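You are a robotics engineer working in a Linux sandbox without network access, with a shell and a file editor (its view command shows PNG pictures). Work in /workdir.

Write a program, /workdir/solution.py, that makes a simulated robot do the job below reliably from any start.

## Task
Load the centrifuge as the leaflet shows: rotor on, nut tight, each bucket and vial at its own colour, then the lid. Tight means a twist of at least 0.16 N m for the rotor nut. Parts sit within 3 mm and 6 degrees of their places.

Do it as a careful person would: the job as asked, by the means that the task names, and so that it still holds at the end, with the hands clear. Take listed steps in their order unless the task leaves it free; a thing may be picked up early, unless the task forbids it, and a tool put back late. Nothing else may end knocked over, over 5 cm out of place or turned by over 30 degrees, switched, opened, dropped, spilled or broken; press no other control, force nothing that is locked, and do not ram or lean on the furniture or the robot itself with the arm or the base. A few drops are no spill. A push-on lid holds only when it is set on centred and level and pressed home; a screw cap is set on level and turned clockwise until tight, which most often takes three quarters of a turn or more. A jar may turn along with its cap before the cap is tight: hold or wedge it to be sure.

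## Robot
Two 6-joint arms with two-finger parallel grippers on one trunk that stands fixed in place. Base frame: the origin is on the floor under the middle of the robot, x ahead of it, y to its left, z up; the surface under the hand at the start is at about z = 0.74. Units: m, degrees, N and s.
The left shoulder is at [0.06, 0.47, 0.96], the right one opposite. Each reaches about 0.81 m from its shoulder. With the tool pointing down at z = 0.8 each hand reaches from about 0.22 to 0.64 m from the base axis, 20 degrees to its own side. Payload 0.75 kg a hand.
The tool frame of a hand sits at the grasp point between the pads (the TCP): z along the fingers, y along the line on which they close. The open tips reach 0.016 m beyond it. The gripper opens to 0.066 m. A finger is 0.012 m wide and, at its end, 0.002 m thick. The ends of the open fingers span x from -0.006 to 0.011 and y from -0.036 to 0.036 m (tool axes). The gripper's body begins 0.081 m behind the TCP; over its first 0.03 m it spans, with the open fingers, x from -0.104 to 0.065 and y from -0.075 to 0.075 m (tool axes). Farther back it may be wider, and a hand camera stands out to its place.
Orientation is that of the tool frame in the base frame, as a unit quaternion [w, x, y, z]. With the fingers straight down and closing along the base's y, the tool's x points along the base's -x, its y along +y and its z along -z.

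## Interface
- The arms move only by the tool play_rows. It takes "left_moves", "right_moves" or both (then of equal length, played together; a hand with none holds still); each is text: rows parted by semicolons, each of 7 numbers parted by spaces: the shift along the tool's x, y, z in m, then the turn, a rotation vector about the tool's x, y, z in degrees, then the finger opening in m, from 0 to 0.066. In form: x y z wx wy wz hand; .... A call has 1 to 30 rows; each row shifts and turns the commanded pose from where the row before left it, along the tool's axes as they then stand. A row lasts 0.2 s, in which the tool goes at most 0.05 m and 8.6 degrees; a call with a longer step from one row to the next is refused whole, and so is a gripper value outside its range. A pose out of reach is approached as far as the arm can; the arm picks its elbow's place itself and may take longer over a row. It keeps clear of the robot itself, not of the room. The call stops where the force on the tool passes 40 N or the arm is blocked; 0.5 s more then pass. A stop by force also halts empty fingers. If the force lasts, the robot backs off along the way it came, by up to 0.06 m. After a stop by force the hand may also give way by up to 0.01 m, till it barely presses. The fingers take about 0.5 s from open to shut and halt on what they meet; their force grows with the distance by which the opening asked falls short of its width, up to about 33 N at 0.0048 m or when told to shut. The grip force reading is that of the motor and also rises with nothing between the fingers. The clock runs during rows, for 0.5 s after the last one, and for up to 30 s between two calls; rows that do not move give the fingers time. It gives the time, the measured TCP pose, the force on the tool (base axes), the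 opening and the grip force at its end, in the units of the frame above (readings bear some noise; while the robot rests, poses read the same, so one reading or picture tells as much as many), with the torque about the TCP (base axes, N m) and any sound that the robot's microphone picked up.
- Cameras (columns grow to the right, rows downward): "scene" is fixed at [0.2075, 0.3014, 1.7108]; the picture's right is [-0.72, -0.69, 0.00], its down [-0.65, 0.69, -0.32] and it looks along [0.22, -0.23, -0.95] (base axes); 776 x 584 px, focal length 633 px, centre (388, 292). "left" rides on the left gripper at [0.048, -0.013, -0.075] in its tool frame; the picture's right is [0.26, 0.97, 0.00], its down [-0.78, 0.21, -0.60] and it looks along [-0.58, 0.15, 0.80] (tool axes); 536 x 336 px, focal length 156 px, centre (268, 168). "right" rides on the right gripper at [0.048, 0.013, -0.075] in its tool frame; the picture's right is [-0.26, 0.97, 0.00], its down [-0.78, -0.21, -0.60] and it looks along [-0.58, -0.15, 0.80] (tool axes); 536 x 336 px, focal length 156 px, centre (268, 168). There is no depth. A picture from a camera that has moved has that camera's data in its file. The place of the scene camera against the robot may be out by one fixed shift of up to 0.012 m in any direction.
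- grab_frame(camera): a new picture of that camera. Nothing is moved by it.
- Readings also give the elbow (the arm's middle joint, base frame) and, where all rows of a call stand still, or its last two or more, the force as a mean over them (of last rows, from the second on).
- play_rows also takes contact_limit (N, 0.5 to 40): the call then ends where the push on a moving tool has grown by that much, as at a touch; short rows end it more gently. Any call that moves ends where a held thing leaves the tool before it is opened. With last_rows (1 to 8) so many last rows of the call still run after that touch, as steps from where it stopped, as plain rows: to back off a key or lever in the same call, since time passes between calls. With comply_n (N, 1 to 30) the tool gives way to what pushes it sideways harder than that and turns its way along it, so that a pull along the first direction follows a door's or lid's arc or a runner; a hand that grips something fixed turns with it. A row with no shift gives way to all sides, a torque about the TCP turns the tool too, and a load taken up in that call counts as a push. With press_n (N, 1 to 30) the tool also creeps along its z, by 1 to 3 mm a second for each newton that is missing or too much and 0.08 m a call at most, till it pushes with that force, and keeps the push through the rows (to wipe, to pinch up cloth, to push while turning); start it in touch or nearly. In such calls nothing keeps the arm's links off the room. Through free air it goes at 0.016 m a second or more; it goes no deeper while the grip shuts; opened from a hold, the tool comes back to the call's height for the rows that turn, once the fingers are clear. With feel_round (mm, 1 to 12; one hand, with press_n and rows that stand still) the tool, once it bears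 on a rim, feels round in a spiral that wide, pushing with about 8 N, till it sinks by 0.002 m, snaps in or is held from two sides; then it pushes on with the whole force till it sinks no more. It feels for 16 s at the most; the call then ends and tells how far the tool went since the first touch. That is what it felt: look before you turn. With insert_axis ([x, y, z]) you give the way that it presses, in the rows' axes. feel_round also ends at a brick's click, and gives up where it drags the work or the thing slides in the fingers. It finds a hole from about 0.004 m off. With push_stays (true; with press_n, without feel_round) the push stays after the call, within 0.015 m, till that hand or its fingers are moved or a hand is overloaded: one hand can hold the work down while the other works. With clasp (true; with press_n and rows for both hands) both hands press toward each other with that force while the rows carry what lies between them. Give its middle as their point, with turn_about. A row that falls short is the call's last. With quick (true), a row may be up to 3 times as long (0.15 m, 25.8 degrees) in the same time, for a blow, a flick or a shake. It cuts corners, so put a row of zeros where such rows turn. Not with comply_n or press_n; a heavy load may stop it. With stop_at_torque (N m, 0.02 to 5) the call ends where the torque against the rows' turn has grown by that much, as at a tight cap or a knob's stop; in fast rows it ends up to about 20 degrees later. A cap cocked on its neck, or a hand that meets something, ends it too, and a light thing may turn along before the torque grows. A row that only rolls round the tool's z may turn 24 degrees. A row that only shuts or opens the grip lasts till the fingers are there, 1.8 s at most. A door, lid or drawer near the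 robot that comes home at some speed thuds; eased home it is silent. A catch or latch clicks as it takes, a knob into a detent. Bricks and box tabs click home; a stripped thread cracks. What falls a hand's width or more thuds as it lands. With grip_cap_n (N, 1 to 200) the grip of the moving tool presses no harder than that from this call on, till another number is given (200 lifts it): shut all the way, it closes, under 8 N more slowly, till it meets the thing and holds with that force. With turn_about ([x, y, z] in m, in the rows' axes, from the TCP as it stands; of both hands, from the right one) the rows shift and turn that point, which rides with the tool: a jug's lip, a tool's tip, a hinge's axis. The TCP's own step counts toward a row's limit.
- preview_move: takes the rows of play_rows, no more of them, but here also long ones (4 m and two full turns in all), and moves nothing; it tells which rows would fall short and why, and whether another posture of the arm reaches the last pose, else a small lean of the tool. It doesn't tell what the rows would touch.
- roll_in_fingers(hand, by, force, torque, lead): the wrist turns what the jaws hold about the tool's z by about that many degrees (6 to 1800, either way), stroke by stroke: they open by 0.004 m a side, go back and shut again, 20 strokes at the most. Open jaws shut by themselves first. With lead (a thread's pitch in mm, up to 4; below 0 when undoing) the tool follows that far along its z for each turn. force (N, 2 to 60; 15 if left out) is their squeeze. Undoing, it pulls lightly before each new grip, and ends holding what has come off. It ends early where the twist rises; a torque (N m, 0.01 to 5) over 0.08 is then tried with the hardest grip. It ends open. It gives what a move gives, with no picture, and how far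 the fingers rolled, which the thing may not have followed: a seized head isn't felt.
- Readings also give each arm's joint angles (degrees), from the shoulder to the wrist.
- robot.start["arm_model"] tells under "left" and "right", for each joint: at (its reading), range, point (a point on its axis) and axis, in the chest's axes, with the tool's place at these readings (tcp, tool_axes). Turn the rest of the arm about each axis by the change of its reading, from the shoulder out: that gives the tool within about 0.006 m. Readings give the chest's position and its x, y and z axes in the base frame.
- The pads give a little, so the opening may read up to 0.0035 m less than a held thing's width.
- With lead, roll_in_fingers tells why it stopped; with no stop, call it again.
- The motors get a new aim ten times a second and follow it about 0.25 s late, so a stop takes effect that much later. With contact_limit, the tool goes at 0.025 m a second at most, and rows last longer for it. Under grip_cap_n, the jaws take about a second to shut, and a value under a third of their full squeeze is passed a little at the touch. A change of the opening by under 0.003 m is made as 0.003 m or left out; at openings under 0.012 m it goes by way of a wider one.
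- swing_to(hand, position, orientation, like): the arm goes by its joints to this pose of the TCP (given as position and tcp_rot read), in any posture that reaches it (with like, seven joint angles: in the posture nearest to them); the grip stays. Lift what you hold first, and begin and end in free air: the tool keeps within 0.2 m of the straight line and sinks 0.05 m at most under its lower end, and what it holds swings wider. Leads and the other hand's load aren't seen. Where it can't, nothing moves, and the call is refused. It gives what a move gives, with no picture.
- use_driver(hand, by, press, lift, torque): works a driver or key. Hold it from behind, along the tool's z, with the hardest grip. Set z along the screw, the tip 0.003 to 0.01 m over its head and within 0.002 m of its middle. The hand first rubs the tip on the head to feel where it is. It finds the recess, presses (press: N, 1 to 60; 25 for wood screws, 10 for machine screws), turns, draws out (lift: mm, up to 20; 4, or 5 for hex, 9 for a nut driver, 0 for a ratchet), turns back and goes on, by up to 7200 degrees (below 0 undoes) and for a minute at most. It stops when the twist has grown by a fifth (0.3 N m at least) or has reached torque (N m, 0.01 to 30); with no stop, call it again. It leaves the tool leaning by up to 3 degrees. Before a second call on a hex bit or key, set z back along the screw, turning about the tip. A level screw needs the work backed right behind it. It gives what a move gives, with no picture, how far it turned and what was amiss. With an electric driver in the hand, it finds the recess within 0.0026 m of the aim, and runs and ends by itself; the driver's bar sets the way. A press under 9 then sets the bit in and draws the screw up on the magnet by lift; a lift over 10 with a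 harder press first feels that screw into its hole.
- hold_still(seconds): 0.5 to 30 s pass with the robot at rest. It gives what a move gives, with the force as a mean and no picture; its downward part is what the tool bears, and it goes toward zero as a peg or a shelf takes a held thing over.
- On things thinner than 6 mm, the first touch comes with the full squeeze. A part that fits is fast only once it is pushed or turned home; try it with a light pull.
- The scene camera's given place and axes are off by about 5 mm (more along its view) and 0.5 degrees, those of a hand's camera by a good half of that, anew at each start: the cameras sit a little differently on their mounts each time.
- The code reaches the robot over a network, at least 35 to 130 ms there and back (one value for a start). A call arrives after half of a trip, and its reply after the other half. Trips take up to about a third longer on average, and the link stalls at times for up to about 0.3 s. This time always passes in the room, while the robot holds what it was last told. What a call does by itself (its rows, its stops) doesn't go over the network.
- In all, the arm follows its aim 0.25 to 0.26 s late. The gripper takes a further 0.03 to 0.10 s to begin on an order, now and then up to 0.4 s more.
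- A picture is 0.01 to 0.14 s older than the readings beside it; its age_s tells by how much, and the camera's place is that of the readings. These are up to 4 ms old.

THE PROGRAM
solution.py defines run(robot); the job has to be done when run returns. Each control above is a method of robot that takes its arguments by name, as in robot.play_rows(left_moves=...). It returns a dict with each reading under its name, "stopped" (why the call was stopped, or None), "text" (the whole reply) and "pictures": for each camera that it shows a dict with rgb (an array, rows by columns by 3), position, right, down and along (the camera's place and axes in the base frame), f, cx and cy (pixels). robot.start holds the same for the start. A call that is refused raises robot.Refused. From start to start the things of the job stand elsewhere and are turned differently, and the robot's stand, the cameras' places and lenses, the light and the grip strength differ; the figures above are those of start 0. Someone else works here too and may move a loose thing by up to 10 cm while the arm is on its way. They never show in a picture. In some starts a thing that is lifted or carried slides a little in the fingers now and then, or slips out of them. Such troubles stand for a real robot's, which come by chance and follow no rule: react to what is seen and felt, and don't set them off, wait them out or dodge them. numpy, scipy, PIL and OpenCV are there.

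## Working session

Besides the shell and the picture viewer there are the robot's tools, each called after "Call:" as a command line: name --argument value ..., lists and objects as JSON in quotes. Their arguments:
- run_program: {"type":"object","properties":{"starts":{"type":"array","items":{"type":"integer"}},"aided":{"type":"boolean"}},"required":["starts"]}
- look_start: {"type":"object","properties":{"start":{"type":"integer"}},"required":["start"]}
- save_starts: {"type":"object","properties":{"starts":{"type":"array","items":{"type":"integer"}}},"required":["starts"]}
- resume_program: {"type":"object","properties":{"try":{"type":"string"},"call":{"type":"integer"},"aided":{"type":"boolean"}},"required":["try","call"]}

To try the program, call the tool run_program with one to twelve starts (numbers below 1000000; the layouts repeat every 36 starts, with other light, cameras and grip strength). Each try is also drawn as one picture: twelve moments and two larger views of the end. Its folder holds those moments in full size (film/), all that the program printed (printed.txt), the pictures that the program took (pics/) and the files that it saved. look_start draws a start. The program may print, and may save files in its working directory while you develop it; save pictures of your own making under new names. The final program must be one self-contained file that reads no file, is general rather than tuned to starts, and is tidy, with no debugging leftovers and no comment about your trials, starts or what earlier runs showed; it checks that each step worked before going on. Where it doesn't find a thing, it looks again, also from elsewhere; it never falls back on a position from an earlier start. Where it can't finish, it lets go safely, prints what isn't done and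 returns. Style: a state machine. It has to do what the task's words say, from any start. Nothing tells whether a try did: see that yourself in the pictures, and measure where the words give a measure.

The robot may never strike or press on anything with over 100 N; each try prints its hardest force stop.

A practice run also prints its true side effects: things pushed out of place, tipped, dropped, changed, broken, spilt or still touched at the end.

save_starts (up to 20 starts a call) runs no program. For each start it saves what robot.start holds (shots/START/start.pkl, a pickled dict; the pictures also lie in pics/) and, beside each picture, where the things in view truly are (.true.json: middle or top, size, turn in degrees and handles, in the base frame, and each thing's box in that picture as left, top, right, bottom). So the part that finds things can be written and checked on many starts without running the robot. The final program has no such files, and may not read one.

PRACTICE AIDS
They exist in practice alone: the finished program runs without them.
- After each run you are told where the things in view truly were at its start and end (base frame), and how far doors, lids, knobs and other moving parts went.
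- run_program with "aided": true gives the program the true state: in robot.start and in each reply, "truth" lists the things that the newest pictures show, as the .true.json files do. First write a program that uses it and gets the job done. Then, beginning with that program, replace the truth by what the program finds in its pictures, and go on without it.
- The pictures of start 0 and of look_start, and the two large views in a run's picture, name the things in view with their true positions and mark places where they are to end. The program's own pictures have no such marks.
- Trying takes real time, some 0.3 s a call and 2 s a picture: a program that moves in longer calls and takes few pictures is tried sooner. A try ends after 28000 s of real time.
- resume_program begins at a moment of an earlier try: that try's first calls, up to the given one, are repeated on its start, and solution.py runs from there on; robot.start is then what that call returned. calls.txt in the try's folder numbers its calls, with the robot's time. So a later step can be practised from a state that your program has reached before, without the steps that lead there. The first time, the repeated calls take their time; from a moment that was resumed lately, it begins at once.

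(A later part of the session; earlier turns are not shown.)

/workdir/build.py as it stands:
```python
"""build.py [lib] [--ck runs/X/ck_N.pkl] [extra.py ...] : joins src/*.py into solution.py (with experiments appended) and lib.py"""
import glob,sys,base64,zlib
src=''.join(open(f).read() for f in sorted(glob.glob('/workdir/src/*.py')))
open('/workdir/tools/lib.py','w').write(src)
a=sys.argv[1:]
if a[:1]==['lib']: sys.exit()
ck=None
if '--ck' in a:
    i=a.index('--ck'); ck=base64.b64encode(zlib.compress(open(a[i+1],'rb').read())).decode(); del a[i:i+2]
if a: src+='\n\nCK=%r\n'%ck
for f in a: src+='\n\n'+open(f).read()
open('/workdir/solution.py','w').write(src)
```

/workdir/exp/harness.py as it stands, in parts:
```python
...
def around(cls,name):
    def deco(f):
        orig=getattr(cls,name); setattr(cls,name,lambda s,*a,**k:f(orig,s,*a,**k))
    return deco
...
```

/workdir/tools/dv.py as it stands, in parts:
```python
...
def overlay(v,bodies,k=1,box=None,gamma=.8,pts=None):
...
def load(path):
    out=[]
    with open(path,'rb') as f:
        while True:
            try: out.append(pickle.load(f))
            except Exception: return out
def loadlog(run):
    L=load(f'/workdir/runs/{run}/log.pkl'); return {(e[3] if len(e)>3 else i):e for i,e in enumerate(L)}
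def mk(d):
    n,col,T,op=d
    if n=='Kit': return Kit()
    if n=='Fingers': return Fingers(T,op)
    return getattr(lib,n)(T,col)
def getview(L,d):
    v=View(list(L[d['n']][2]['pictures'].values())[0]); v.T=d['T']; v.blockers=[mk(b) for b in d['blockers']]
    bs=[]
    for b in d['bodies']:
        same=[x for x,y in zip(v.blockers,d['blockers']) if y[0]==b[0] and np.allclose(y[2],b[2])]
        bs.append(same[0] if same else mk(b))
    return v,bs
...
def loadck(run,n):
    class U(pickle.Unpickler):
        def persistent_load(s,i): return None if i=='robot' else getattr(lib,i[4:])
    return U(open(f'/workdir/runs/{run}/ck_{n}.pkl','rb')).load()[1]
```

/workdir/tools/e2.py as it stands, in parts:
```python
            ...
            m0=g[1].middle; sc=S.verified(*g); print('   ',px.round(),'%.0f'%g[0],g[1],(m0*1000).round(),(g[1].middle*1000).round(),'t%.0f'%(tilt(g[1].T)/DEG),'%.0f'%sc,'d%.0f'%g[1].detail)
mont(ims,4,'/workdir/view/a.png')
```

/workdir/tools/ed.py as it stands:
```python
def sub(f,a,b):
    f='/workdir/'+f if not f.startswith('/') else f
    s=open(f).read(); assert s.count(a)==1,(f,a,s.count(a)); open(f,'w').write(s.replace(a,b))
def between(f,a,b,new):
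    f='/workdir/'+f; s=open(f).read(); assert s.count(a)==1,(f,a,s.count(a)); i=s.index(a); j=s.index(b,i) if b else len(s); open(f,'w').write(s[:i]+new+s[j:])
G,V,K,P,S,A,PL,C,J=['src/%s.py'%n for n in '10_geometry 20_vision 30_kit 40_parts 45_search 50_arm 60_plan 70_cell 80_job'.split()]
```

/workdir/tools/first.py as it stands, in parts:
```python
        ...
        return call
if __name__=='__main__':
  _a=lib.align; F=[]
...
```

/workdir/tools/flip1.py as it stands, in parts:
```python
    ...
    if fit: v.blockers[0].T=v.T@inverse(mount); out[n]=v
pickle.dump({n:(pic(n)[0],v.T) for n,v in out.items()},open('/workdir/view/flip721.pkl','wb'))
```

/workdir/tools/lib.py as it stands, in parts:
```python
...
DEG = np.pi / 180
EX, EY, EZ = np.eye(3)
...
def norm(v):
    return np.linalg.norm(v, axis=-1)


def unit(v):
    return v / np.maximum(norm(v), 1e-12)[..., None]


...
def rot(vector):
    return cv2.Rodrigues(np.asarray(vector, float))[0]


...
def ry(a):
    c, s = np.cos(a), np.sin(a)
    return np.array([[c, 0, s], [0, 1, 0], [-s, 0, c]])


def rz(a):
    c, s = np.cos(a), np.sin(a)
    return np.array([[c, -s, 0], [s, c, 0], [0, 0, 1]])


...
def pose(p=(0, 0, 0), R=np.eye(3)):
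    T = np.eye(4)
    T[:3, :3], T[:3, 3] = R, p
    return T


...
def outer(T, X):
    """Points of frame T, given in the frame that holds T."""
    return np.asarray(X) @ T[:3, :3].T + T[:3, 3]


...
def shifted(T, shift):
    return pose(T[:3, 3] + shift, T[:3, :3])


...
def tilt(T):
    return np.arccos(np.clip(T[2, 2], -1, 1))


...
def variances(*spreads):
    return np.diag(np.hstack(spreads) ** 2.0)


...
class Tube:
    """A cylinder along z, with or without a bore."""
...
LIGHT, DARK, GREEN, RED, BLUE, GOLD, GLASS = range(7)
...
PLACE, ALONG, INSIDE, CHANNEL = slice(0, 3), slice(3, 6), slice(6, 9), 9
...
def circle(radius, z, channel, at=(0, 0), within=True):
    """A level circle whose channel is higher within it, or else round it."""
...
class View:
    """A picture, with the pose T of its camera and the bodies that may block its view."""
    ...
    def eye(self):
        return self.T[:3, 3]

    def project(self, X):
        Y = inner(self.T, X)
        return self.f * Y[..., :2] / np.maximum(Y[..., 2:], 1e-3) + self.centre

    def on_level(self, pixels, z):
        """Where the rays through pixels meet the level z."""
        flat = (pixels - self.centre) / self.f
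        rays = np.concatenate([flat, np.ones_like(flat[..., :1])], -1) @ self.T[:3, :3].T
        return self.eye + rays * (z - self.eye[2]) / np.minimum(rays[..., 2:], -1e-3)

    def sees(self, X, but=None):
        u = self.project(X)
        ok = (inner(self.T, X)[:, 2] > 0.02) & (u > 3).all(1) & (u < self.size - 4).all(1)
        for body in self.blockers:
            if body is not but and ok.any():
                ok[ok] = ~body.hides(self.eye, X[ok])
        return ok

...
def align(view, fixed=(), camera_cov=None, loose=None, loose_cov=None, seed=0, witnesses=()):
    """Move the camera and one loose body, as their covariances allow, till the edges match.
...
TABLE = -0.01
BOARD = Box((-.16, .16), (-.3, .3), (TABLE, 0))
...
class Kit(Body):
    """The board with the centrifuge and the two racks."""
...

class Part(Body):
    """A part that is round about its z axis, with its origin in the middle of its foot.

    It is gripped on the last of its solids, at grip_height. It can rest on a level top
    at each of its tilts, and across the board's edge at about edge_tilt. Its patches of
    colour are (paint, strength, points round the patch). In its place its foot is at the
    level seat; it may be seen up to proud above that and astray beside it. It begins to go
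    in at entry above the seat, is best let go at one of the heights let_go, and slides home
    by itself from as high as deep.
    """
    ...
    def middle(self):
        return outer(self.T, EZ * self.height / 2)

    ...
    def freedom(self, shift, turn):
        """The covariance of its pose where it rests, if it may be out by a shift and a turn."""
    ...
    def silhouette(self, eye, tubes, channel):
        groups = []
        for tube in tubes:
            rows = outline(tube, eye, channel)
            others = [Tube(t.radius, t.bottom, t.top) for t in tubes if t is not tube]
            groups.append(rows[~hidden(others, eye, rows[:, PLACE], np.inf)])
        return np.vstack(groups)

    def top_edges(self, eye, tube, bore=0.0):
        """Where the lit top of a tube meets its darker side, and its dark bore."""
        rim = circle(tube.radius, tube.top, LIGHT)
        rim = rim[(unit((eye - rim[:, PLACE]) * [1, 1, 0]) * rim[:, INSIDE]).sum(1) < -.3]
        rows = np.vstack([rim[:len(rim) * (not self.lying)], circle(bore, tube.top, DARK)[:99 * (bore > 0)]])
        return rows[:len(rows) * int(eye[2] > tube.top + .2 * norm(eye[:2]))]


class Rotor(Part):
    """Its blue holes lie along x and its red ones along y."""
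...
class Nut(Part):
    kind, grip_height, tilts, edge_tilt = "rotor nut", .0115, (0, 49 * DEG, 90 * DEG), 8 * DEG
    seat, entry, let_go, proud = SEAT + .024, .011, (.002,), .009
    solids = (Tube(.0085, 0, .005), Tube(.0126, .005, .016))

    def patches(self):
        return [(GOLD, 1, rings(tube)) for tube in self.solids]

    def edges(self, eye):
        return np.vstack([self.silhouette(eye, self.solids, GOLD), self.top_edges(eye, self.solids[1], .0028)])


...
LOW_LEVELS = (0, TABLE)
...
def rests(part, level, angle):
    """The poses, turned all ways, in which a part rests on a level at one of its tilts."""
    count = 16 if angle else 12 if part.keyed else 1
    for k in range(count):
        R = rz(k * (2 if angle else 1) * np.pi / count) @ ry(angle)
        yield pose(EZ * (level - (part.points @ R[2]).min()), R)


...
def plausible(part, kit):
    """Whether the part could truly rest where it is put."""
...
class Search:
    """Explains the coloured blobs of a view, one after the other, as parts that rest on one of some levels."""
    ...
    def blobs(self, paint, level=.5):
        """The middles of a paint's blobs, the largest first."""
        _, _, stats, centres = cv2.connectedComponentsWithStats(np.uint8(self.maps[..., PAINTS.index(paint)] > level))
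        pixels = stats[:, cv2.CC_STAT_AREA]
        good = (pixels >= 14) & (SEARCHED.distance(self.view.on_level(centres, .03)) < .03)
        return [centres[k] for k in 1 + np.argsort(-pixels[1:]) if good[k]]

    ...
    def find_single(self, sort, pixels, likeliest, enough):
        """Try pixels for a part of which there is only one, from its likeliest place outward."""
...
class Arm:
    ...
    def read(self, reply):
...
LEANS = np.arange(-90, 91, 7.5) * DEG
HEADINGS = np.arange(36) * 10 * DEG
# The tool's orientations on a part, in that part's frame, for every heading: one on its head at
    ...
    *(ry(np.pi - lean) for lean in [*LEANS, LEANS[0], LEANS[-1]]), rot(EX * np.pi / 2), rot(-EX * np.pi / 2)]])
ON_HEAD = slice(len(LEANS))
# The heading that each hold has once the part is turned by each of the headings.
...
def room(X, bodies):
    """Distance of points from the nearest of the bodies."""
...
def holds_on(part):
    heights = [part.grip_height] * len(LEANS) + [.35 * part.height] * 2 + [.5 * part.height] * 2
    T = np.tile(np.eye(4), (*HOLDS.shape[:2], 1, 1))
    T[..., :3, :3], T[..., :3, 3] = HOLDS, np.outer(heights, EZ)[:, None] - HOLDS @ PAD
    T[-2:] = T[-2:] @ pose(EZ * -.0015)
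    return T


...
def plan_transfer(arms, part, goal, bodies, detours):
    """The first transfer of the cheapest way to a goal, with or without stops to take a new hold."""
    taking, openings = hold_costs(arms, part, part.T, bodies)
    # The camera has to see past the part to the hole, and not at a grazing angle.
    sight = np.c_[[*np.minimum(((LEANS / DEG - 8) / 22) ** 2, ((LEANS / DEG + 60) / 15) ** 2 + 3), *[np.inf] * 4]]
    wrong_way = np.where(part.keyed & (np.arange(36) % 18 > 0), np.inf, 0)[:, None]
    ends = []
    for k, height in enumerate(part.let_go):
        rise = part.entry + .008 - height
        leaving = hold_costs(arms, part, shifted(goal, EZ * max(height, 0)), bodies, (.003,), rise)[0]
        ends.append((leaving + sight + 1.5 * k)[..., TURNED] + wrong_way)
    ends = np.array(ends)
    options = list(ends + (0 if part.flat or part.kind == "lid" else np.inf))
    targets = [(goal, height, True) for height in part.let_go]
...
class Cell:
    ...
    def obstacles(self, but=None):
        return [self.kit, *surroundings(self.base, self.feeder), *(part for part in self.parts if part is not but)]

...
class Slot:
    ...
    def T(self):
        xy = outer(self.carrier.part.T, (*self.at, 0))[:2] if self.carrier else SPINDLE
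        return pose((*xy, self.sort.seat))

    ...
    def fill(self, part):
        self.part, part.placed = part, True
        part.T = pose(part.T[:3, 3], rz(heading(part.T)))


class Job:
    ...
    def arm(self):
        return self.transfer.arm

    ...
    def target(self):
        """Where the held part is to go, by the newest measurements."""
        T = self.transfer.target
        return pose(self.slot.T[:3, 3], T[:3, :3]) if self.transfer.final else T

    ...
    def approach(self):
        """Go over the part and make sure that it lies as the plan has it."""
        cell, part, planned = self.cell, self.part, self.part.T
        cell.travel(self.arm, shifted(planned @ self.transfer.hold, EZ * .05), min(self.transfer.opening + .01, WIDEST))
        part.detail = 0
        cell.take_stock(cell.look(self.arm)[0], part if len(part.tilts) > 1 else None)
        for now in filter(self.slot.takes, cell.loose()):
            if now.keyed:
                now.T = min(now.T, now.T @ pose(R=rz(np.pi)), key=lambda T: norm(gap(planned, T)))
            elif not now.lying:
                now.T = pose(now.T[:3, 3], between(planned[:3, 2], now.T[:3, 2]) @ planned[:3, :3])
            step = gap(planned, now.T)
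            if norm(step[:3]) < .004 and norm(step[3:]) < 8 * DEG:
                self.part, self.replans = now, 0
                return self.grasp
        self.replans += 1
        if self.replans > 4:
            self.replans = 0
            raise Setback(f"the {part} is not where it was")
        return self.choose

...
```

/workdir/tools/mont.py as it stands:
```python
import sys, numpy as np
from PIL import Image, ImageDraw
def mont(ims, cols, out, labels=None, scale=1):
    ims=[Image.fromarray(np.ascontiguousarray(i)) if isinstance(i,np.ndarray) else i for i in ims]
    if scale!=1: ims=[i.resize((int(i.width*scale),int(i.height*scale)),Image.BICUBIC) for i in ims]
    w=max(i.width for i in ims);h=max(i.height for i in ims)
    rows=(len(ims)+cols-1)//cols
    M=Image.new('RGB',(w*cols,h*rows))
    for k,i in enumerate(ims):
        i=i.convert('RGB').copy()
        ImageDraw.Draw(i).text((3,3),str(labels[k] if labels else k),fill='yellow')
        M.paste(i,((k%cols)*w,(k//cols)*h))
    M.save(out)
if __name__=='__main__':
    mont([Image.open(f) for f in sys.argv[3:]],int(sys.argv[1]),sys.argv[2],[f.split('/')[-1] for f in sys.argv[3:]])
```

```bash
cd /workdir/tools && cat > flip2.py <<'E'
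from dv import *
kit=Kit()
D=pickle.load(open('/workdir/view/flip721.pkl','rb'))
def gv(n):
    v=View(D[n][0]); v.T=D[n][1]; v.blockers=[kit]; return v
class N2(Nut):
    r,h,b=.008,.004,.0034
    def groups(s,eye):
        near=lambda rim: rim[(unit((eye - rim[:, PLACE]) * [1, 1, 0]) * rim[:, INSIDE]).sum(1) < -.3]
        sol=(Tube(s.r,0,s.h),Tube(.0126,s.h,.016))
        return [s.silhouette(eye,sol,GOLD),near(circle(.0126,s.h,LIGHT)),near(circle(s.r,0,LIGHT)),near(circle(s.r,s.h,DARK)),circle(s.b,0,DARK)]
    def edges(s,eye): return np.vstack(s.groups(eye))
ns=[135,145,147,170,173,175,265,267,272,276,280,284,298,300,303,315,318,325,331,334,349,352]
P={}
for n in ns:
    v=gv(n); s=Search(v,kit,[],LOW_LEVELS); px=s.blobs(GOLD)
    lev=-.01 if n<160 else 0
    c=min([v.on_level(p,lev+.011) for p in px],key=lambda X:norm(X[:2]-((-.13,.36) if n<160 else (-.125,-.02))))
    P[n]=pose((*c[:2],lev+.016),ry(np.pi))
def score(r,h,b,draw=False):
    N2.r,N2.h,N2.b=r,h,b; H=S=0; ims=[]
    for n in ns:
        v=gv(n); p=N2(P[n]); f=align(v,loose=p,loose_cov=variances(.003,.003,.0005,.02,.02,0)); H+=f.hits[1];S+=f.samples[1]
        if draw:
            u=v.project(p.middle); ims.append(overlay(v,[p],4,(u[0]-30,u[1]-30,u[0]+30,u[1]+30))); print(n,f.hits[1],f.samples[1],p.T[:3,3]*1000)
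    if draw: mont(ims,6,'/workdir/view/a.png',ns)
    return H,S,round(H/S,3)
if __name__=='__main__':
  for r in (.0075,.008,.0085):
    for h in (.003,.004,.005): print(r,h,score(r,h,.0034))
  for b in (.0028,.0031,.0034,.0037,.004): print(b,score(.008,.004,b))
  score(.008,.004,.0034,True)
E
time python flip2.py
```

```text
0.0075 0.003 (np.int64(1800), np.int64(2307), np.float64(0.78))
0.0075 0.004 (np.int64(1914), np.int64(2296), np.float64(0.834))
0.0075 0.005 (np.int64(1697), np.int64(2308), np.float64(0.735))
0.008 0.003 (np.int64(1781), np.int64(2324), np.float64(0.766))
0.008 0.004 (np.int64(1945), np.int64(2338), np.float64(0.832))
0.008 0.005 (np.int64(1741), np.int64(2331), np.float64(0.747))
0.0085 0.003 (np.int64(1605), np.int64(2356), np.float64(0.681))
0.0085 0.004 (np.int64(1699), np.int64(2378), np.float64(0.714))
0.0085 0.005 (np.int64(1665), np.int64(2353), np.float64(0.708))
0.0028 (np.int64(1895), np.int64(2288), np.float64(0.828))
0.0031 (np.int64(1903), np.int64(2316), np.float64(0.822))
0.0034 (np.int64(1945), np.int64(2338), np.float64(0.832))
0.0037 (np.int64(2022), np.int64(2357), np.float64(0.858))
0.004 (np.int64(2049), np.int64(2380), np.float64(0.861))
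135 109 115 [-103.28  338.58    6.05]
145 101 107 [-104.36  336.73    5.88]
147 92 106 [-116.02  336.42    6.15]
170 77 97 [-119.03   49.62   15.9 ]
173 92 116 [-118.73   47.87   16.15]
175 93 121 [-119.04   47.79   15.8 ]
265 108 125 [-121.92  -50.91   16.27]
267 101 120 [-121.84  -47.26   16.06]
272 87 116 [-119.6  -43.6   16.4]
276 96 114 [-122.07  -47.37   15.87]
280 109 118 [-121.54  -46.11   16.17]
284 107 118 [-121.79  -47.44   16.23]
298 76 99 [-121.66  -46.43   15.99]
300 77 99 [-121.71  -47.69   15.91]
303 54 67 [-120.55  -46.43   16.14]
315 68 76 [-121.12  -50.65   16.07]
318 78 107 [-121.19  -46.06   16.24]
325 75 102 [-121.5   -47.39   16.08]
331 99 111 [-121.35  -46.2    15.95]
334 51 56 [-122.21  -60.49   16.17]
349 87 120 [-120.15  -44.14   16.3 ]
352 108 128 [-121.88  -40.01   16.52]
real	0m11.461s
user	0m21.919s
sys	0m0.084s
```

```bash
cd /workdir/tools && cat > nutset.py <<'E'
# collects the views of the loose nut in the harness logs: approach looks and what the program made of them
from dv import *
import glob,os,re
out=[]
for run in sorted(os.listdir('/workdir/runs')):
    if int(run[:3])<26 or not os.path.exists(f'/workdir/runs/{run}/views.pkl'): continue
    try: T=open(f'/workdir/runs/{run}/trace.txt').read().split('\n')
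    except: continue
    ns=[]
    for i,l in enumerate(T):
        if '== approach' in l and 'rotor nut' in l:
            k=next((j for j in range(i+1,len(T)) if '==' in T[j]),None)
            st=[int(x.split()[0]) for x in T[i:k] if ' stock ' in x]
            if st and k: ns.append((st[0],'grasp' in T[k]))
    if not ns: continue
    L=loadlog(run); V=load(f'/workdir/runs/{run}/views.pkl')
    for n,ok in ns:
        ds=[d for d in V if d['n']<=n and any(b[0]=='Nut' for b in d['bodies']) and len(d['bodies'])>2 and d['n'] in L]
        if not ds or ds[-1]['n']!=n: continue
        Tn=[b[2] for b in ds[-1]['bodies'] if b[0]=='Nut'][0]
        prev=[d for d in ds if any(b[0]=='Nut' and norm(b[2][:3,3]-Tn[:3,3])<.016 for b in d['bodies'])]
        prev=[d for d in prev if getview(L,d)[0].sees(Tn[None,:3,3]+[0,0,.03]).all()][-4:]
        out.append(dict(run=run,n=n,ok=ok,T=Tn,views=[(list(L[d['n']][2]['pictures'].values())[0],d) for d in prev]))
    print(run,[(o['n'],o['ok'],round(tilt(o['T'])/DEG),len(o['views'])) for o in out if o['run']==run],flush=True)
pickle.dump(out,open('/workdir/view/nutset.pkl','wb'))
E
time python nutset.py | tail -50; ls -la ../view/nutset.pkl; df -h /workdir | tail -1; nproc
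```

```text
030_start465 [(44, True, 0, 3)]
030_start487 [(50, True, 3, 3), (72, True, 0, 1)]
031_start465 [(50, True, 0, 3)]
031_start487 [(42, True, 2, 3), (64, True, 0, 1)]
031_start504 [(61, True, 0, 3)]
031_start507 [(64, True, 0, 3)]
031_start515 [(62, True, 0, 3)]
031_start523 [(59, True, 0, 3)]
031_start537 [(42, True, 0, 3), (64, True, 0, 4)]
031_start540 [(65, False, 0, 0), (67, True, 0, 1), (85, True, 0, 3)]
031_start543 [(63, True, 0, 3)]
031_start551 [(65, True, 0, 3)]
031_start559 [(41, True, 2, 3), (63, True, 0, 1)]
031_start573 [(51, True, 0, 3)]
032_start577 [(49, False, 87, 3), (51, True, 91, 4), (73, True, 0, 1)]
032_start578 [(60, False, 24, 3), (62, True, 22, 4), (86, True, 0, 1)]
032_start580 [(43, False, 48, 3), (45, True, 47, 4), (66, True, 0, 1)]
032_start581 [(42, True, 0, 2)]
032_start582 [(86, True, 0, 4)]
032_start583 [(43, True, 5, 3), (64, True, 0, 1)]
032_start584 [(41, True, 0, 3), (64, True, 0, 4)]
032_start585 [(62, True, 0, 3)]
032_start586 [(51, True, 3, 3), (72, True, 0, 1)]
032_start588 [(41, True, 0, 3)]
032_start595 [(49, True, 1, 3)]
032_start631 [(41, True, 1, 3)]
033_start661 [(62, True, 0, 3)]
033_start662 [(42, True, 0, 3)]
033_start663 [(42, False, 48, 3), (44, True, 48, 4), (64, True, 0, 1)]
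033_start664 [(70, True, 4, 3), (90, True, 0, 1)]
033_start665 [(41, True, 0, 3)]
033_start666 [(73, True, 2, 2), (94, True, 0, 1), (115, True, 86, 2), (137, False, 89, 1), (139, True, 89, 2), (160, True, 0, 2)]
033_start668 [(62, True, 0, 3)]
033_start669 [(64, True, 0, 3)]
033_start670 [(61, True, 0, 2)]
033_start671 [(41, True, 0, 3), (63, True, 0, 1)]
033_start672 [(43, True, 0, 3)]
033_start673 [(61, True, 0, 2)]
039_start659 [(63, True, 0, 3)]
039_start667 [(50, True, 3, 4), (72, True, 0, 1)]
039_start674 [(70, True, 0, 3)]
039_start675 [(72, False, 0, 1), (74, True, 0, 2)]
039_start676 [(43, True, 0, 3)]
039_start677 [(50, True, 50, 3), (73, True, 0, 1)]
039_start678 [(65, True, 0, 2)]
039_start679 [(50, True, 0, 3), (64, True, 0, 4), (77, True, 0, 4)]
039_start680 [(41, True, 0, 3)]
039_start681 [(45, True, 0, 2)]
039_start682 [(51, True, 0, 3)]
039_start683 [(64, True, 9, 3), (87, True, 0, 1)]
-rw-r--r-- 1 agent agent 348579785 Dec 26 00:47 ../view/nutset.pkl
/dev/vda        252G   23G   59G  29% /
2
real	0m29.526s
user	0m21.398s
sys	0m3.680s
```

```bash
cd /workdir && rm -rf src_backup_040 && cp -r src src_backup_040 && cp solution.py solution_040.py && cd tools && cp lib.py lib_040.py && python - <<'E'
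from ed import *
sub(P,'''class Part(Body):
''','''def near_side(rim, eye):
    """The samples of a level circle that face the eye."""
    return rim[(unit((eye - rim[:, PLACE]) * [1, 1, 0]) * rim[:, INSIDE]).sum(1) < -.3]


class Part(Body):
''')
sub(P,'''        rim = circle(tube.radius, tube.top, LIGHT)
        rim = rim[(unit((eye - rim[:, PLACE]) * [1, 1, 0]) * rim[:, INSIDE]).sum(1) < -.3]
''','''        rim = near_side(circle(tube.radius, tube.top, LIGHT), eye)
''')
sub(P,'''(0, 49 * DEG, 90 * DEG), 8 * DEG''','''(0, np.pi, 49 * DEG, 90 * DEG), 8 * DEG''')
sub(P,'''    solids = (Tube(.0085, 0, .005), Tube(.0126, .005, .016))''','''    solids = (Tube(.008, 0, .004), Tube(.0126, .004, .016))''')
sub(P,'''        return np.vstack([self.silhouette(eye, self.solids, GOLD), self.top_edges(eye, self.solids[1], .0028)])
''','''        collar, head = self.solids
        rows = [self.silhouette(eye, self.solids, GOLD), self.top_edges(eye, head, .0028)]
        if tilt(self.T) > 150 * DEG and eye[2] < 0:
            # Upside down it shows a wider bore, and the collar's side as a dark crescent between two lit faces.
            rims = ((head.radius, head.bottom, LIGHT), (collar.radius, collar.top, DARK), (collar.radius, 0, LIGHT))
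            rows += [circle(.0039, 0, DARK), *(near_side(circle(*rim), eye) for rim in rims)]
        return np.vstack(rows)
''')
sub(S,'''    count = 16 if angle else 12 if part.keyed else 1''','''    count = 16 if 0 < angle < np.pi else 12 if part.keyed else 1''')
E
python ../build.py lib && cat > flip3.py <<'E'
from dv import *
kit=Kit()
S=pickle.load(open('/workdir/view/nutset.pkl','rb'))
def gv(pic,d):
    v=View(pic); v.T=d['T']; v.blockers=[mk(b) for b in d['blockers']]; return v
def scores(views,middle):
    vs=[]
    for view in map(copy,views):
        view.blockers=[b for b in view.blockers if not isinstance(b,Part) or norm(b.middle-middle)>.016]; vs.append(view)
    out={}; part=Nut()
    for level,angle in itertools.product(LOW_LEVELS,part.tilts):
        for T in rests(part,level,angle):
            part.T=shifted(T,(middle-outer(T,EZ*part.height/2))*[1,1,0])
            if plausible(part,kit):
                fit=align(vs[-1],loose=part,loose_cov=part.freedom(.003,10*DEG),witnesses=vs[:-1])
                sc=(fit.hits[1]-.6*(fit.samples[1]-fit.hits[1]))*plausible(part,kit); k=round(angle/DEG)
                if sc>out.get(k,(-999,))[0]: out[k]=(int(sc),'%d/%d'%(fit.hits[1],fit.samples[1]))
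    return out
if __name__=='__main__':
  D=pickle.load(open('/workdir/view/flip721.pkl','rb'))
  def g2(n):
    v=View(D[n][0]); v.T=D[n][1]; v.blockers=[kit]; return v
  for n in [135,145,147,170,173,175,265,267,272,276,280,284,298,300,303,315,318,325,331,334,349,352]:
    v=g2(n); s=Search(v,kit,[],LOW_LEVELS); c=(-.11,.34) if n<160 else (-.12,.048) if n<200 else (-.121,-.047)
    f=s.find_single(Nut,s.blobs(GOLD),c,30)
    ang=np.arccos(unit(v.eye-[*c,0])[2])/DEG
    print(n,'view %.0f'%ang,f and 'search t%.0f'%(tilt(f[0].T)/DEG),f and scores([v],f[0].middle),flush=True)
E
time python flip3.py
```

```text
135 view 30 search t180 {0: (33, '54/89'), 180: (97, '105/117'), 49: (39, '50/68'), 90: (28, '40/60')}
145 view 21 search t180 {0: (33, '52/83'), 180: (101, '104/109'), 49: (30, '42/62'), 90: (28, '41/62')}
147 view 26 search t179 {0: (54, '65/83'), 180: (71, '86/111'), 49: (35, '47/67'), 90: (36, '46/62')}
170 view 10 search t91 {0: (13, '37/77'), 180: (74, '80/90'), 49: (12, '33/68'), 90: (20, '32/52')}
173 view 29 search t180 {0: (35, '56/91'), 180: (92, '102/118'), 49: (23, '41/70'), 90: (28, '41/62')}
175 view 36 search t85 {0: (8, '41/96'), 180: (97, '106/121'), 49: (10, '33/70'), 90: (35, '47/67')}
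265 view 40 search t180 {0: (17, '46/94'), 180: (105, '113/125'), 49: (32, '46/68'), 90: (35, '47/66')}
267 view 35 search t89 {0: (28, '53/94'), 180: (101, '109/121'), 49: (32, '46/69'), 90: (36, '48/68')}
272 view 40 search t0 {0: (63, '72/86'), 180: (82, '96/119'), 49: (37, '48/66'), 90: (42, '50/63')}
276 view 38 search t89 {0: (21, '47/90'), 180: (96, '104/116'), 49: (17, '38/72'), 90: (33, '44/62')}
280 view 43 search t179 {0: (16, '43/88'), 180: (96, '105/120'), 49: (16, '35/66'), 90: (26, '38/58')}
284 view 39 search t180 {0: (39, '59/92'), 180: (101, '108/119'), 49: (21, '39/68'), 90: (42, '51/65')}
298 view 14 search t0 {0: (20, '42/78'), 180: (73, '84/101'), 49: (13, '31/61'), 90: (17, '32/57')}
300 view 15 search t92 {0: (13, '37/77'), 180: (76, '85/100'), 49: (14, '32/62'), 90: (17, '32/57')}
303 view 5 search t179 {0: (42, '47/55'), 180: (61, '63/66'), 49: (21, '34/55'), 90: (20, '29/44')}
315 view 32 search t179 {0: (35, '43/55'), 180: (69, '72/76'), 49: (26, '33/44'), 90: (17, '29/49')}
318 view 17 search t178 {0: (44, '59/84'), 180: (88, '96/109'), 49: (12, '34/70'), 90: (19, '36/63')}
325 view 17 search t179 {0: (33, '51/80'), 180: (81, '90/104'), 49: (15, '35/67'), 90: (21, '35/58')}
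331 view 39 search t88 {0: (19, '45/87'), 180: (98, '104/113'), 49: (13, '34/68'), 90: (33, '43/59')}
334 view 5 search t179 {0: (43, '48/55'), 180: (58, '60/63'), 49: (19, '33/56'), 90: (15, '27/46')}
349 view 33 search t178 {0: (73, '81/93'), 180: (79, '96/123'), 49: (29, '46/73'), 90: (29, '43/66')}
352 view 43 search t90 {0: (12, '44/97'), 180: (90, '105/129'), 49: (12, '33/67'), 90: (15, '35/67')}
real	0m30.132s
user	0m53.626s
sys	0m0.247s
```

```bash
cd /workdir/tools && cat > flip4.py <<'E'
import os; os.environ['OMP_NUM_THREADS']=os.environ['OPENBLAS_NUM_THREADS']='1'
from flip3 import *
cv2.setNumThreads(1)
k=int(sys.argv[1]); NEW=Nut.solids; OLD=(Tube(.0085, 0, .005), Tube(.0126, .005, .016))
for c in S[k::2]:
    if not c['views']: continue
    vs=[gv(*x) for x in c['views']]; middle=outer(c['T'],EZ*.008); t=round(tilt(c['T'])/DEG)
    Nut.solids=OLD; o=scores(vs,middle); o.pop(180,None)
    Nut.solids=NEW; a=scores(vs,middle); b=scores(vs[-1:],middle)
    def top(d):
        r=sorted(d.items(),key=lambda x:-x[1][0]); return (r[0][0],r[0][1][0],r[1][0],r[1][1][0]) if len(r)>1 else (r[0][0],r[0][1][0],-1,0) if r else (-1,0,-1,0)
    print(c['run'],c['n'],int(c['ok']),t,len(vs),*top(o),*top(a),a.get(180,(0,))[0],*top(b),b.get(180,(0,))[0],flush=True)
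E
(python flip4.py 0 > /tmp/f0.txt & python flip4.py 1 > /tmp/f1.txt; wait); cat /tmp/f0.txt /tmp/f1.txt | python -c "
import sys,numpy as np
R=[l.split() for l in sys.stdin]; A=np.array([[int(x) for x in r[1:]] for r in R])
print(len(A),'old best',A[:,5].mean(),'margin',(A[:,5]-A[:,7]).mean(),'new best',A[:,9].mean(),'margin',(A[:,9]-A[:,11]).mean(), 'single', (A[:,14]-A[:,16]).mean())
for r,a in zip(R,A):
    if a[4]!=a[8] or a[8]!=a[13] or a[12]>.7*a[9] or a[17]>.7*a[14]: print(*r[:5],'| old',*r[5:9],'| new',*r[9:14],'| one',*r[14:])
"
```

```text
224 old best 123.35267857142857 margin 65.06696428571429 new best 127.40625 margin 55.004464285714285 single 25.308035714285715
026_start189 97 1 0 3 | old 0 165 90 77 | new 0 143 180 103 103 | one 0 81 180 57 57
026_start190 66 1 0 1 | old 0 71 90 39 | new 0 80 180 58 58 | one 0 80 180 58 58
027_start207 71 1 0 3 | old 0 143 49 71 | new 0 140 180 108 108 | one 0 64 180 52 52
027_start231 111 0 89 2 | old 90 49 49 36 | new 90 61 49 38 8 | one 49 41 90 41 16
027_start235 50 1 1 3 | old 0 112 90 69 | new 0 127 180 77 77 | one 0 85 180 63 63
027_start250 42 0 0 1 | old 0 82 90 46 | new 0 78 180 55 55 | one 0 78 180 55 55
028_start362 88 1 0 1 | old 0 78 90 39 | new 0 78 180 56 56 | one 0 78 180 56 56
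028_start370 43 1 2 3 | old 0 126 49 76 | new 0 132 180 102 102 | one 0 69 180 52 52
028_start379 60 1 1 3 | old 0 108 90 79 | new 0 121 180 84 84 | one 0 78 180 57 57
029_start401 81 1 0 2 | old 0 116 90 59 | new 0 114 180 80 80 | one 0 81 180 56 56
029_start410 60 1 0 4 | old 0 120 49 67 | new 0 131 180 113 113 | one 0 72 180 41 41
030_start487 50 1 3 3 | old 0 139 49 74 | new 0 151 180 112 112 | one 0 66 180 47 47
031_start465 50 1 0 3 | old 0 115 90 58 | new 0 127 180 72 72 | one 0 79 180 56 56
031_start537 64 1 0 4 | old 0 15 90 15 | new 0 29 90 23 -12 | one 0 70 180 52 52
031_start559 41 1 2 3 | old 0 133 49 73 | new 0 135 180 102 102 | one 0 60 180 39 39
031_start573 51 1 0 3 | old 0 111 90 70 | new 0 126 180 85 85 | one 0 82 180 58 58
032_start578 60 0 24 3 | old 0 103 90 63 | new 0 104 49 62 -16 | one 90 34 0 28 0
032_start578 86 1 0 1 | old 0 60 90 41 | new 0 75 180 56 56 | one 0 75 180 56 56
032_start581 42 1 0 2 | old 0 104 90 68 | new 0 118 180 89 89 | one 0 83 180 62 62
032_start584 41 1 0 3 | old 0 124 90 66 | new 0 147 180 122 122 | one 0 71 180 58 58
032_start585 62 1 0 3 | old 0 167 90 85 | new 0 155 180 113 113 | one 0 87 180 59 59
032_start586 72 1 0 1 | old 0 71 90 41 | new 0 78 180 57 57 | one 0 78 180 57 57
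032_start595 49 1 1 3 | old 0 114 90 66 | new 0 136 180 91 91 | one 0 81 180 63 63
033_start661 62 1 0 3 | old 0 171 49 69 | new 0 152 180 98 98 | one 0 68 180 50 50
033_start666 73 1 2 2 | old 0 77 49 40 | new 0 73 180 59 59 | one 0 59 180 32 32
033_start668 62 1 0 3 | old 0 160 49 57 | new 0 155 180 113 113 | one 0 70 180 50 50
033_start670 61 1 0 2 | old 0 75 49 40 | new 0 81 180 57 57 | one 0 52 180 44 44
039_start667 50 1 3 4 | old 0 182 49 74 | new 0 175 180 134 134 | one 0 77 180 45 45
027_start225 64 1 0 3 | old 0 159 90 89 | new 0 155 180 122 122 | one 0 78 180 59 59
027_start239 61 1 0 2 | old 0 123 49 49 | new 0 120 180 78 78 | one 0 76 180 54 54
027_start250 45 1 0 2 | old 0 130 90 66 | new 0 117 180 82 82 | one 0 55 90 30 26
028_start364 67 1 0 1 | old 0 80 90 45 | new 0 81 180 59 59 | one 0 81 180 59 59
028_start368 41 1 0 2 | old 0 66 90 57 | new 180 83 0 81 83 | one 0 81 180 48 48
028_start375 100 1 0 3 | old 0 58 49 42 | new 0 54 49 50 18 | one 0 65 180 46 46
029_start409 62 1 0 3 | old 0 171 49 68 | new 0 158 180 115 115 | one 0 71 180 47 47
029_start414 63 1 4 2 | old 0 82 49 48 | new 0 80 180 55 55 | one 0 53 180 40 40
029_start416 61 1 0 3 | old 0 163 49 61 | new 0 166 180 117 117 | one 0 70 180 45 45
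030_start454 63 1 0 2 | old 0 82 49 53 | new 0 82 180 51 51 | one 0 47 180 47 47
031_start487 42 1 2 3 | old 0 160 49 80 | new 0 156 180 119 119 | one 0 65 180 51 51
032_start584 64 1 0 4 | old 90 51 0 49 | new 0 79 180 52 52 | one 0 72 180 60 60
032_start586 51 1 3 3 | old 0 128 49 83 | new 0 140 180 100 100 | one 0 72 180 49 49
032_start631 41 1 1 3 | old 0 115 90 67 | new 0 127 180 108 108 | one 0 79 180 63 63
033_start666 94 1 0 1 | old 0 74 49 29 | new 0 66 180 53 53 | one 0 66 180 53 53
033_start666 160 1 0 2 | old 0 59 49 46 | new 0 47 90 32 11 | one 0 66 180 49 49
033_start672 43 1 0 3 | old 0 133 90 50 | new 0 148 180 104 104 | one 0 82 180 44 44
039_start676 43 1 0 3 | old 0 166 49 60 | new 0 149 180 106 106 | one 0 74 180 45 45
039_start681 45 1 0 2 | old 0 90 90 57 | new 0 110 180 100 100 | one 0 76 180 55 55
039_start683 64 1 9 3 | old 0 118 49 67 | new 0 94 49 59 34 | one 0 52 180 46 46
```

```bash
cd /workdir/tools && cat > flip5.py <<'E'
import os; os.environ['OMP_NUM_THREADS']=os.environ['OPENBLAS_NUM_THREADS']='1'
from flip3 import *
cv2.setNumThreads(1)
Nut.tilts=(0,np.pi)
def mkedges(w,bore):
    def edges(self,eye):
        collar, head = self.solids
        rows = [self.silhouette(eye, self.solids, GOLD), self.top_edges(eye, head, .0028)]
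        if tilt(self.T) > 150 * DEG and eye[2] < 0:
            rims = ((head.radius, head.bottom, LIGHT), *((collar.radius, collar.top, DARK), (collar.radius, 0, LIGHT))*w)
            rows += [circle(bore, 0, DARK), *(near_side(circle(*rim), eye) for rim in rims)]
        return np.vstack(rows)
    return edges
D=pickle.load(open('/workdir/view/flip721.pkl','rb'))
def g2(n):
    v=View(D[n][0]); v.T=D[n][1]; v.blockers=[kit]; return v
import flip2
UP=[([gv(*x) for x in c['views']],outer(c['T'],EZ*.008)) for c in S if c['views'] and tilt(c['T'])<30*DEG]
DN=[([g2(n)],outer(flip2.P[n],EZ*.008)) for n in flip2.ns]
DN+=[([g2(n) for n in ns],outer(flip2.P[ns[-1]],EZ*.008)) for ns in ((130,135),(130,135,145),(170,173),(265,267,272),(290,298),(290,298,300,303),(313,318),(313,318,325),(342,349))]
def diff(vs,m):
    s=scores(vs,m); return s.get(180,(0,))[0]-s.get(0,(0,))[0]
for w,bore in eval(sys.argv[1]):
    Nut.edges=mkedges(w,bore)
    u=np.sort([diff(*c) for c in UP]); u1=np.sort([diff(c[0][-1:],c[1]) for c in UP]); d=np.sort([diff(*c) for c in DN])
    print(w,bore,'up',u[-8:],np.median(u),'up1',u1[-8:],np.median(u1),'down',d[:8],np.median(d),flush=True)
E
(python flip5.py "[(1,.0039),(2,.0039)]" > /tmp/f0.txt & python flip5.py "[(3,.0039),(4,.0039)]" > /tmp/f1.txt; wait); cat /tmp/f0.txt /tmp/f1.txt
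```

```text
1 0.0039 up [-19 -19 -18 -18 -14 -13 -10   2] -42.5 up1 [-13 -13 -12 -12 -12  -8  -6   0] -25.0 down [ 3  8  9 13 14 15 19 36] 55.0
2 0.0039 up [-32 -31 -30 -29 -29 -28 -27 -16] -67.0 up1 [-23 -23 -21 -19 -18 -17 -16 -14] -38.0 down [ 9 16 18 27 32 33 33 55] 77.0
3 0.0039 up [-44 -44 -43 -43 -42 -36 -33 -19] -92.5 up1 [-30 -30 -29 -26 -25 -23 -21 -20] -52.0 down [18 20 21 50 52 52 67 73] 103.0
4 0.0039 up [-57 -57 -57 -54 -44 -39 -33 -31] -120.5 up1 [-37 -33 -32 -31 -30 -26 -24 -24] -64.5 down [15 21 28 66 73 77 81 84] 125.0
```

```bash
cd /workdir/tools && python - <<'E'
from ed import *
between(P,'''            # Upside down it shows a wider bore''','''        return np.vstack(rows)
''','''            # Upside down, the collar's side shows as a dark crescent between two lit faces.
            # Little else tells it from an upright nut, so the crescent counts threefold.
            crescent = [circle(collar.radius, collar.top, DARK), circle(collar.radius, 0, LIGHT)]
            rims = np.vstack([circle(head.radius, head.bottom, LIGHT), *crescent * 3])
            rows += [near_side(rims, eye), circle(.0039, 0, DARK)]
''')
between(PL,'''HEADINGS = np.arange(36)''','''ON_HEAD =''','''FROM_BELOW = np.array([-150, -135, -120, 120, 135, 150]) * DEG
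HEADINGS = np.arange(36) * 10 * DEG
# The tool's orientations on a part, in that part's frame, for every heading: one on its head at each
# lean from its axis, some on its head from below, two across its body and two from end to end.
HOLDS = np.array([[rz(h) @ R for h in HEADINGS] for R in [
    *(ry(np.pi - lean) for lean in [*LEANS, *FROM_BELOW, *LEANS[[0, -1]]]), rot(EX * np.pi / 2), rot(-EX * np.pi / 2)]])
''')
sub(PL,'''    heights = [part.grip_height] * len(LEANS) + [.35 * part.height] * 2 + [.5 * part.height] * 2
''','''    heights = [part.grip_height] * len(LEANS) + [part.solids[-1].bottom + .003] * len(FROM_BELOW)
    heights += [.35 * part.height] * 2 + [.5 * part.height] * 2
''')
sub(PL,'''    sight = np.c_[[*np.minimum(((LEANS / DEG - 8) / 22) ** 2, ((LEANS / DEG + 60) / 15) ** 2 + 3), *[np.inf] * 4]]
''','''    sight = np.full((len(HOLDS), 1), np.inf)
    sight[ON_HEAD, 0] = np.minimum(((LEANS / DEG - 8) / 22) ** 2, ((LEANS / DEG + 60) / 15) ** 2 + 3)
''')
sub(J,'''            elif not now.lying:
''','''            elif not now.lying and planned[2, 2] > 0:
''')
E
python ../build.py lib && cat > flip6.py <<'E'
from dv import *
import glob,os
def describe(t,part):
    lean=np.arctan2(-t.hold[2,0],-t.hold[2,2])/DEG
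    tool=part.T@t.hold
    return '%s lean %.0f slant %.0f->%.0f cost %.1f op %.0f -> %s tilt %.0f %s'%(t.arm.side,lean,np.arccos(-tool[2,2])/DEG,np.arccos(-(t.target@t.hold)[2,2])/DEG,t.cost,t.opening*1000,(t.target[:3,3]*1000).round(),tilt(t.target)/DEG,t.final)
rng=np.random.default_rng(0)
for run in sorted(glob.glob('/workdir/runs/039_*')):
    run=os.path.basename(run); cks=sorted(int(f.split('_')[-1][:-4]) for f in glob.glob(f'/workdir/runs/{run}/ck_*.pkl'))
    for n in cks:
        j=loadck(run,n)
        if j.state=='choose' and j.stages[0][0].part: break
    c=j.cell; nut=[p for p in c.parts if p.kind=='rotor nut']
    if not nut: continue
    nut=nut[0]
    for trial in range(3):
        while True:
            xy=nut.middle[:2] if trial==0 else rng.uniform((-.2,-.1),(.05,.38))
            lev=0 if max(abs(xy)-BOARD.high[:2])<0 else TABLE
            nut.T=pose((*xy,lev+.016),ry(np.pi))
            if trial==0 or (plausible(nut,c.kit) and room(outer(nut.T,nut.points),[p for p in c.parts if p is not nut]).min()>.002): break
        print(run,(xy*1000).round(),end=': ')
        for step in range(5):
            t0=time.time(); t=plan_transfer(c.arms,nut,j.nut.T,c.obstacles(nut),True)
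            if step==0 or not np.isfinite(t.cost): print(describe(t,nut),'%.1fs'%(time.time()-t0),end=' | ')
            else: print('t%.0f'%(tilt(t.target)/DEG),end=' ')
            if t.final or not np.isfinite(t.cost): break
            nut.T=t.target
        print(flush=True)
E
python flip6.py
```

```text
039_start659 [-132.  246.]: left lean 135 slant 45->45 cost 36.5 op 39 -> [-133.    0.   13.] tilt 90 False 7.3s | t90 t0 t0 
039_start659 [-190.  -92.]: left lean -135 slant 45->46 cost 50.9 op 31 -> [-131.    6.   13.] tilt 90 False 7.0s | t90 t0 t0 
039_start659 [  3. 338.]: left lean 135 slant 45->45 cost 36.6 op 39 -> [-133.    0.   13.] tilt 90 False 7.2s | t90 t0 t0 
039_start667 [-65. 298.]: left lean 135 slant 45->46 cost 42.8 op 39 -> [-131.    6.   13.] tilt 90 False 7.8s | t90 t0 t0 
039_start667 [-48. 250.]: left lean 135 slant 45->46 cost 43.3 op 39 -> [-131.    6.   13.] tilt 90 False 7.8s | t90 t0 t0 
039_start667 [-64. 349.]: left lean 135 slant 45->46 cost 42.7 op 39 -> [-131.    6.   13.] tilt 90 False 7.7s | t90 t0 t0 
039_start674 [-52. 261.]: left lean 135 slant 45->45 cost 36.7 op 39 -> [-133.    0.   13.] tilt 90 False 6.4s | t90 t0 t0 
039_start674 [-125.  103.]: left lean 135 slant 45->45 cost 36.6 op 39 -> [-133.    0.   13.] tilt 90 False 6.2s | t90 t0 t0 
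039_start674 [-193.  -40.]: left lean -135 slant 45->45 cost 36.7 op 39 -> [-133.    0.   13.] tilt 90 False 6.5s | t90 t0 t0 
039_start675 [-115.  273.]: left lean 135 slant 45->45 cost 36.9 op 39 -> [-133.    0.   13.] tilt 90 False 5.1s | t90 t0 t0 
039_start675 [ 49. 371.]: left lean -135 slant 45->45 cost 37.1 op 39 -> [-133.    0.   13.] tilt 90 False 5.0s | t90 t0 t0 
039_start675 [-79. 327.]: left lean 135 slant 45->45 cost 36.9 op 39 -> [-133.    0.   13.] tilt 90 False 5.6s | t90 t0 t0 
039_start676 [-75. 262.]: left lean 135 slant 45->45 cost 35.9 op 39 -> [-133.    0.   13.] tilt 90 False 8.0s | t90 t0 t0 
039_start676 [-102.  327.]: left lean 135 slant 45->45 cost 35.8 op 39 -> [-133.    0.   13.] tilt 90 False 7.6s | t90 t0 t0 
039_start676 [-143.  199.]: left lean -135 slant 45->45 cost 41.8 op 31 -> [-131.   -6.   13.] tilt 90 False 7.8s | t90 t0 t0 
039_start677 [-89. 308.]: left lean 135 slant 45->45 cost 40.3 op 39 -> [-131.    6.   13.] tilt 90 False 7.5s | t90 t0 t0 
039_start677 [-179.  300.]: left lean 135 slant 45->45 cost 43.2 op 31 -> [-131.    6.   13.] tilt 90 False 7.4s | t90 t0 t0 
039_start677 [-116.  -28.]: right lean 135 slant 45->45 cost 34.4 op 39 -> [-133.    0.   13.] tilt 90 False 7.8s | t90 t0 t0 
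039_start678 [-88. 282.]: left lean 135 slant 45->45 cost 36.2 op 39 -> [-133.    0.   13.] tilt 90 False 6.4s | t90 t0 t0 
039_start678 [-87. 282.]: left lean 135 slant 45->45 cost 36.2 op 39 -> [-133.    0.   13.] tilt 90 False 6.0s | t90 t0 t0 
039_start678 [-142.  -75.]: left lean -135 slant 45->45 cost 36.6 op 39 -> [-133.    0.   13.] tilt 90 False 6.0s | t90 t0 t0 
Still running in the background as job /tmp/bash_jobs.1000/8d70e523c3b4 (pid 14072).
```

```bash
cd /workdir && kill -- -$(cat /tmp/bash_jobs.1000/8d70e523c3b4/pid) 2>/dev/null; tail -n +22 /tmp/bash_jobs.1000/8d70e523c3b4/stdout | cut -c1-170; cat > exp/rotor_on.py <<'E'
@around(Job,'search')
def _(o,j):
    slot=j.stages[0][0]
    if not slot.part:
        r=Rotor(slot.T); j.cell.parts.append(r); slot.fill(r)
    return o(j)
@around(Job,'choose')
def _(o,j):
    if j.screwed: raise KeyboardInterrupt
    return o(j)
E
python build.py exp/harness.py exp/rotor_on.py
```

```text
039_start679 [-110.  265.]: left lean 135 slant 45->46 cost 42.5 op 39 -> [-131.    6.   13.] tilt 90 False 6.3s | t90 t0 t0 
039_start679 [-99.  -5.]: right lean 135 slant 45->45 cost 38.4 op 39 -> [-133.    0.   13.] tilt 90 False 6.2s | t90 t0 t0 
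039_start679 [-177.  179.]: left lean -90 slant 90->90 cost inf op 0 -> [ 35.   0. 117.] tilt 0 True 6.8s | 
```

Call:
resume_program --try "040_start721" --call 108

```text
start 721: the program ran to its end; ended at 734 s after 281 calls; force stops 0; side effects: none; picture: runs/041_start721/film.png
truly, at the start (base frame, m): white centrifuge middle [0.53, 0.054, 0.814], turned -92.0 degrees; rotor middle [0.575, -0.129, 0.762], turned 98.0 degrees; red bucket middle [0.473, -0.104, 0.773], turned 88.0 degrees; red vial middle [0.45, 0.205, 0.78], turned 88.0 degrees; red bucket middle [0.369, -0.183, 0.773], turned -165.0 degrees; red vial middle [0.363, 0.216, 0.78], turned -68.0 degrees; blue bucket middle [0.471, -0.169, 0.773], turned 88.0 degrees; blue vial middle [0.379, 0.251, 0.78], turned -28.0 degrees; blue bucket middle [0.372, -0.068, 0.773], turned 2.0 degrees; blue vial middle [0.452, 0.257, 0.78], turned 88.0 degrees; centrifuge lid middle [0.578, 0.291, 0.778], turned -98.0 degrees; rotor nut middle [0.422, 0.368, 0.753], turned 160.0 degrees; green kit board middle [0.508, 0.055, 0.758], turned -92.0 degrees
truly, at the end (base frame, m): white centrifuge middle [0.53, 0.054, 0.814], turned -92.0 degrees; rotor middle [0.543, 0.054, 0.854], turned 88.0 degrees; red bucket middle [0.473, -0.104, 0.773], turned 88.0 degrees; red vial middle [0.45, 0.205, 0.78], turned 88.0 degrees; red bucket middle [0.369, -0.183, 0.773], turned -165.0 degrees; blue bucket middle [0.471, -0.169, 0.773], turned 88.0 degrees; blue bucket middle [0.372, -0.068, 0.773], turned 2.0 degrees; blue vial middle [0.452, 0.257, 0.78], turned 88.0 degrees; centrifuge lid middle [0.578, 0.291, 0.778], turned -98.0 degrees; rotor nut middle [0.543, 0.054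, 0.874], turned -50.0 degrees; green kit board middle [0.508, 0.055, 0.758], turned -92.0 degrees; brown mailer front wall middle [0.367, -0.64, 0.741], turned to 0.0 degrees (shut 90.0, open 0.0); brown mailer right front ear middle [0.369, -0.775, 0.741], turned to -0.0 degrees (shut 90.0, open 0.0); brown mailer left front ear middle [0.368, -0.505, 0.741], turned to -0.0 degrees (shut 90.0, open 0.0); brown mailer middle [0.465, -0.64, 0.741], turned -90.0 degrees; brown mailer right outer wall middle [0.465, -0.78, 0.741], turned to 0.0 degrees (shut 90.0, open 0.0)
truly, parts that move: brown mailer left front ear turns from 90 (shut) to 0 (open) degrees: -0 at the start, -0 to -0 on the way, -0 at the end; brown mailer left wall top turns from 90 (shut) to 0 (open) degrees: 0 at the start, 0 to 0 on the way, 0 at the end; brown mailer left inner wall turns from 90 (shut) to 0 (open) degrees: 0 at the start, 0 to 0 on the way, 0 at the end; brown mailer left outer wall turns from 90 (shut) to 0 (open) degrees: 0 at the start, 0 to 0 on the way, 0 at the end; brown mailer front wall turns from 90 (shut) to 0 (open) degrees: 0 at the start, 0 to 0 on the way, 0 at the end; brown mailer right front ear turns from 90 (shut) to 0 (open) degrees: -0 at the start, -0 to -0 on the way, -0 at the end; brown mailer right outer wall turns from 90 (shut) to 0 (open) degrees: 0 at the start, 0 to 0 on the way, 0 at the end
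cut
```

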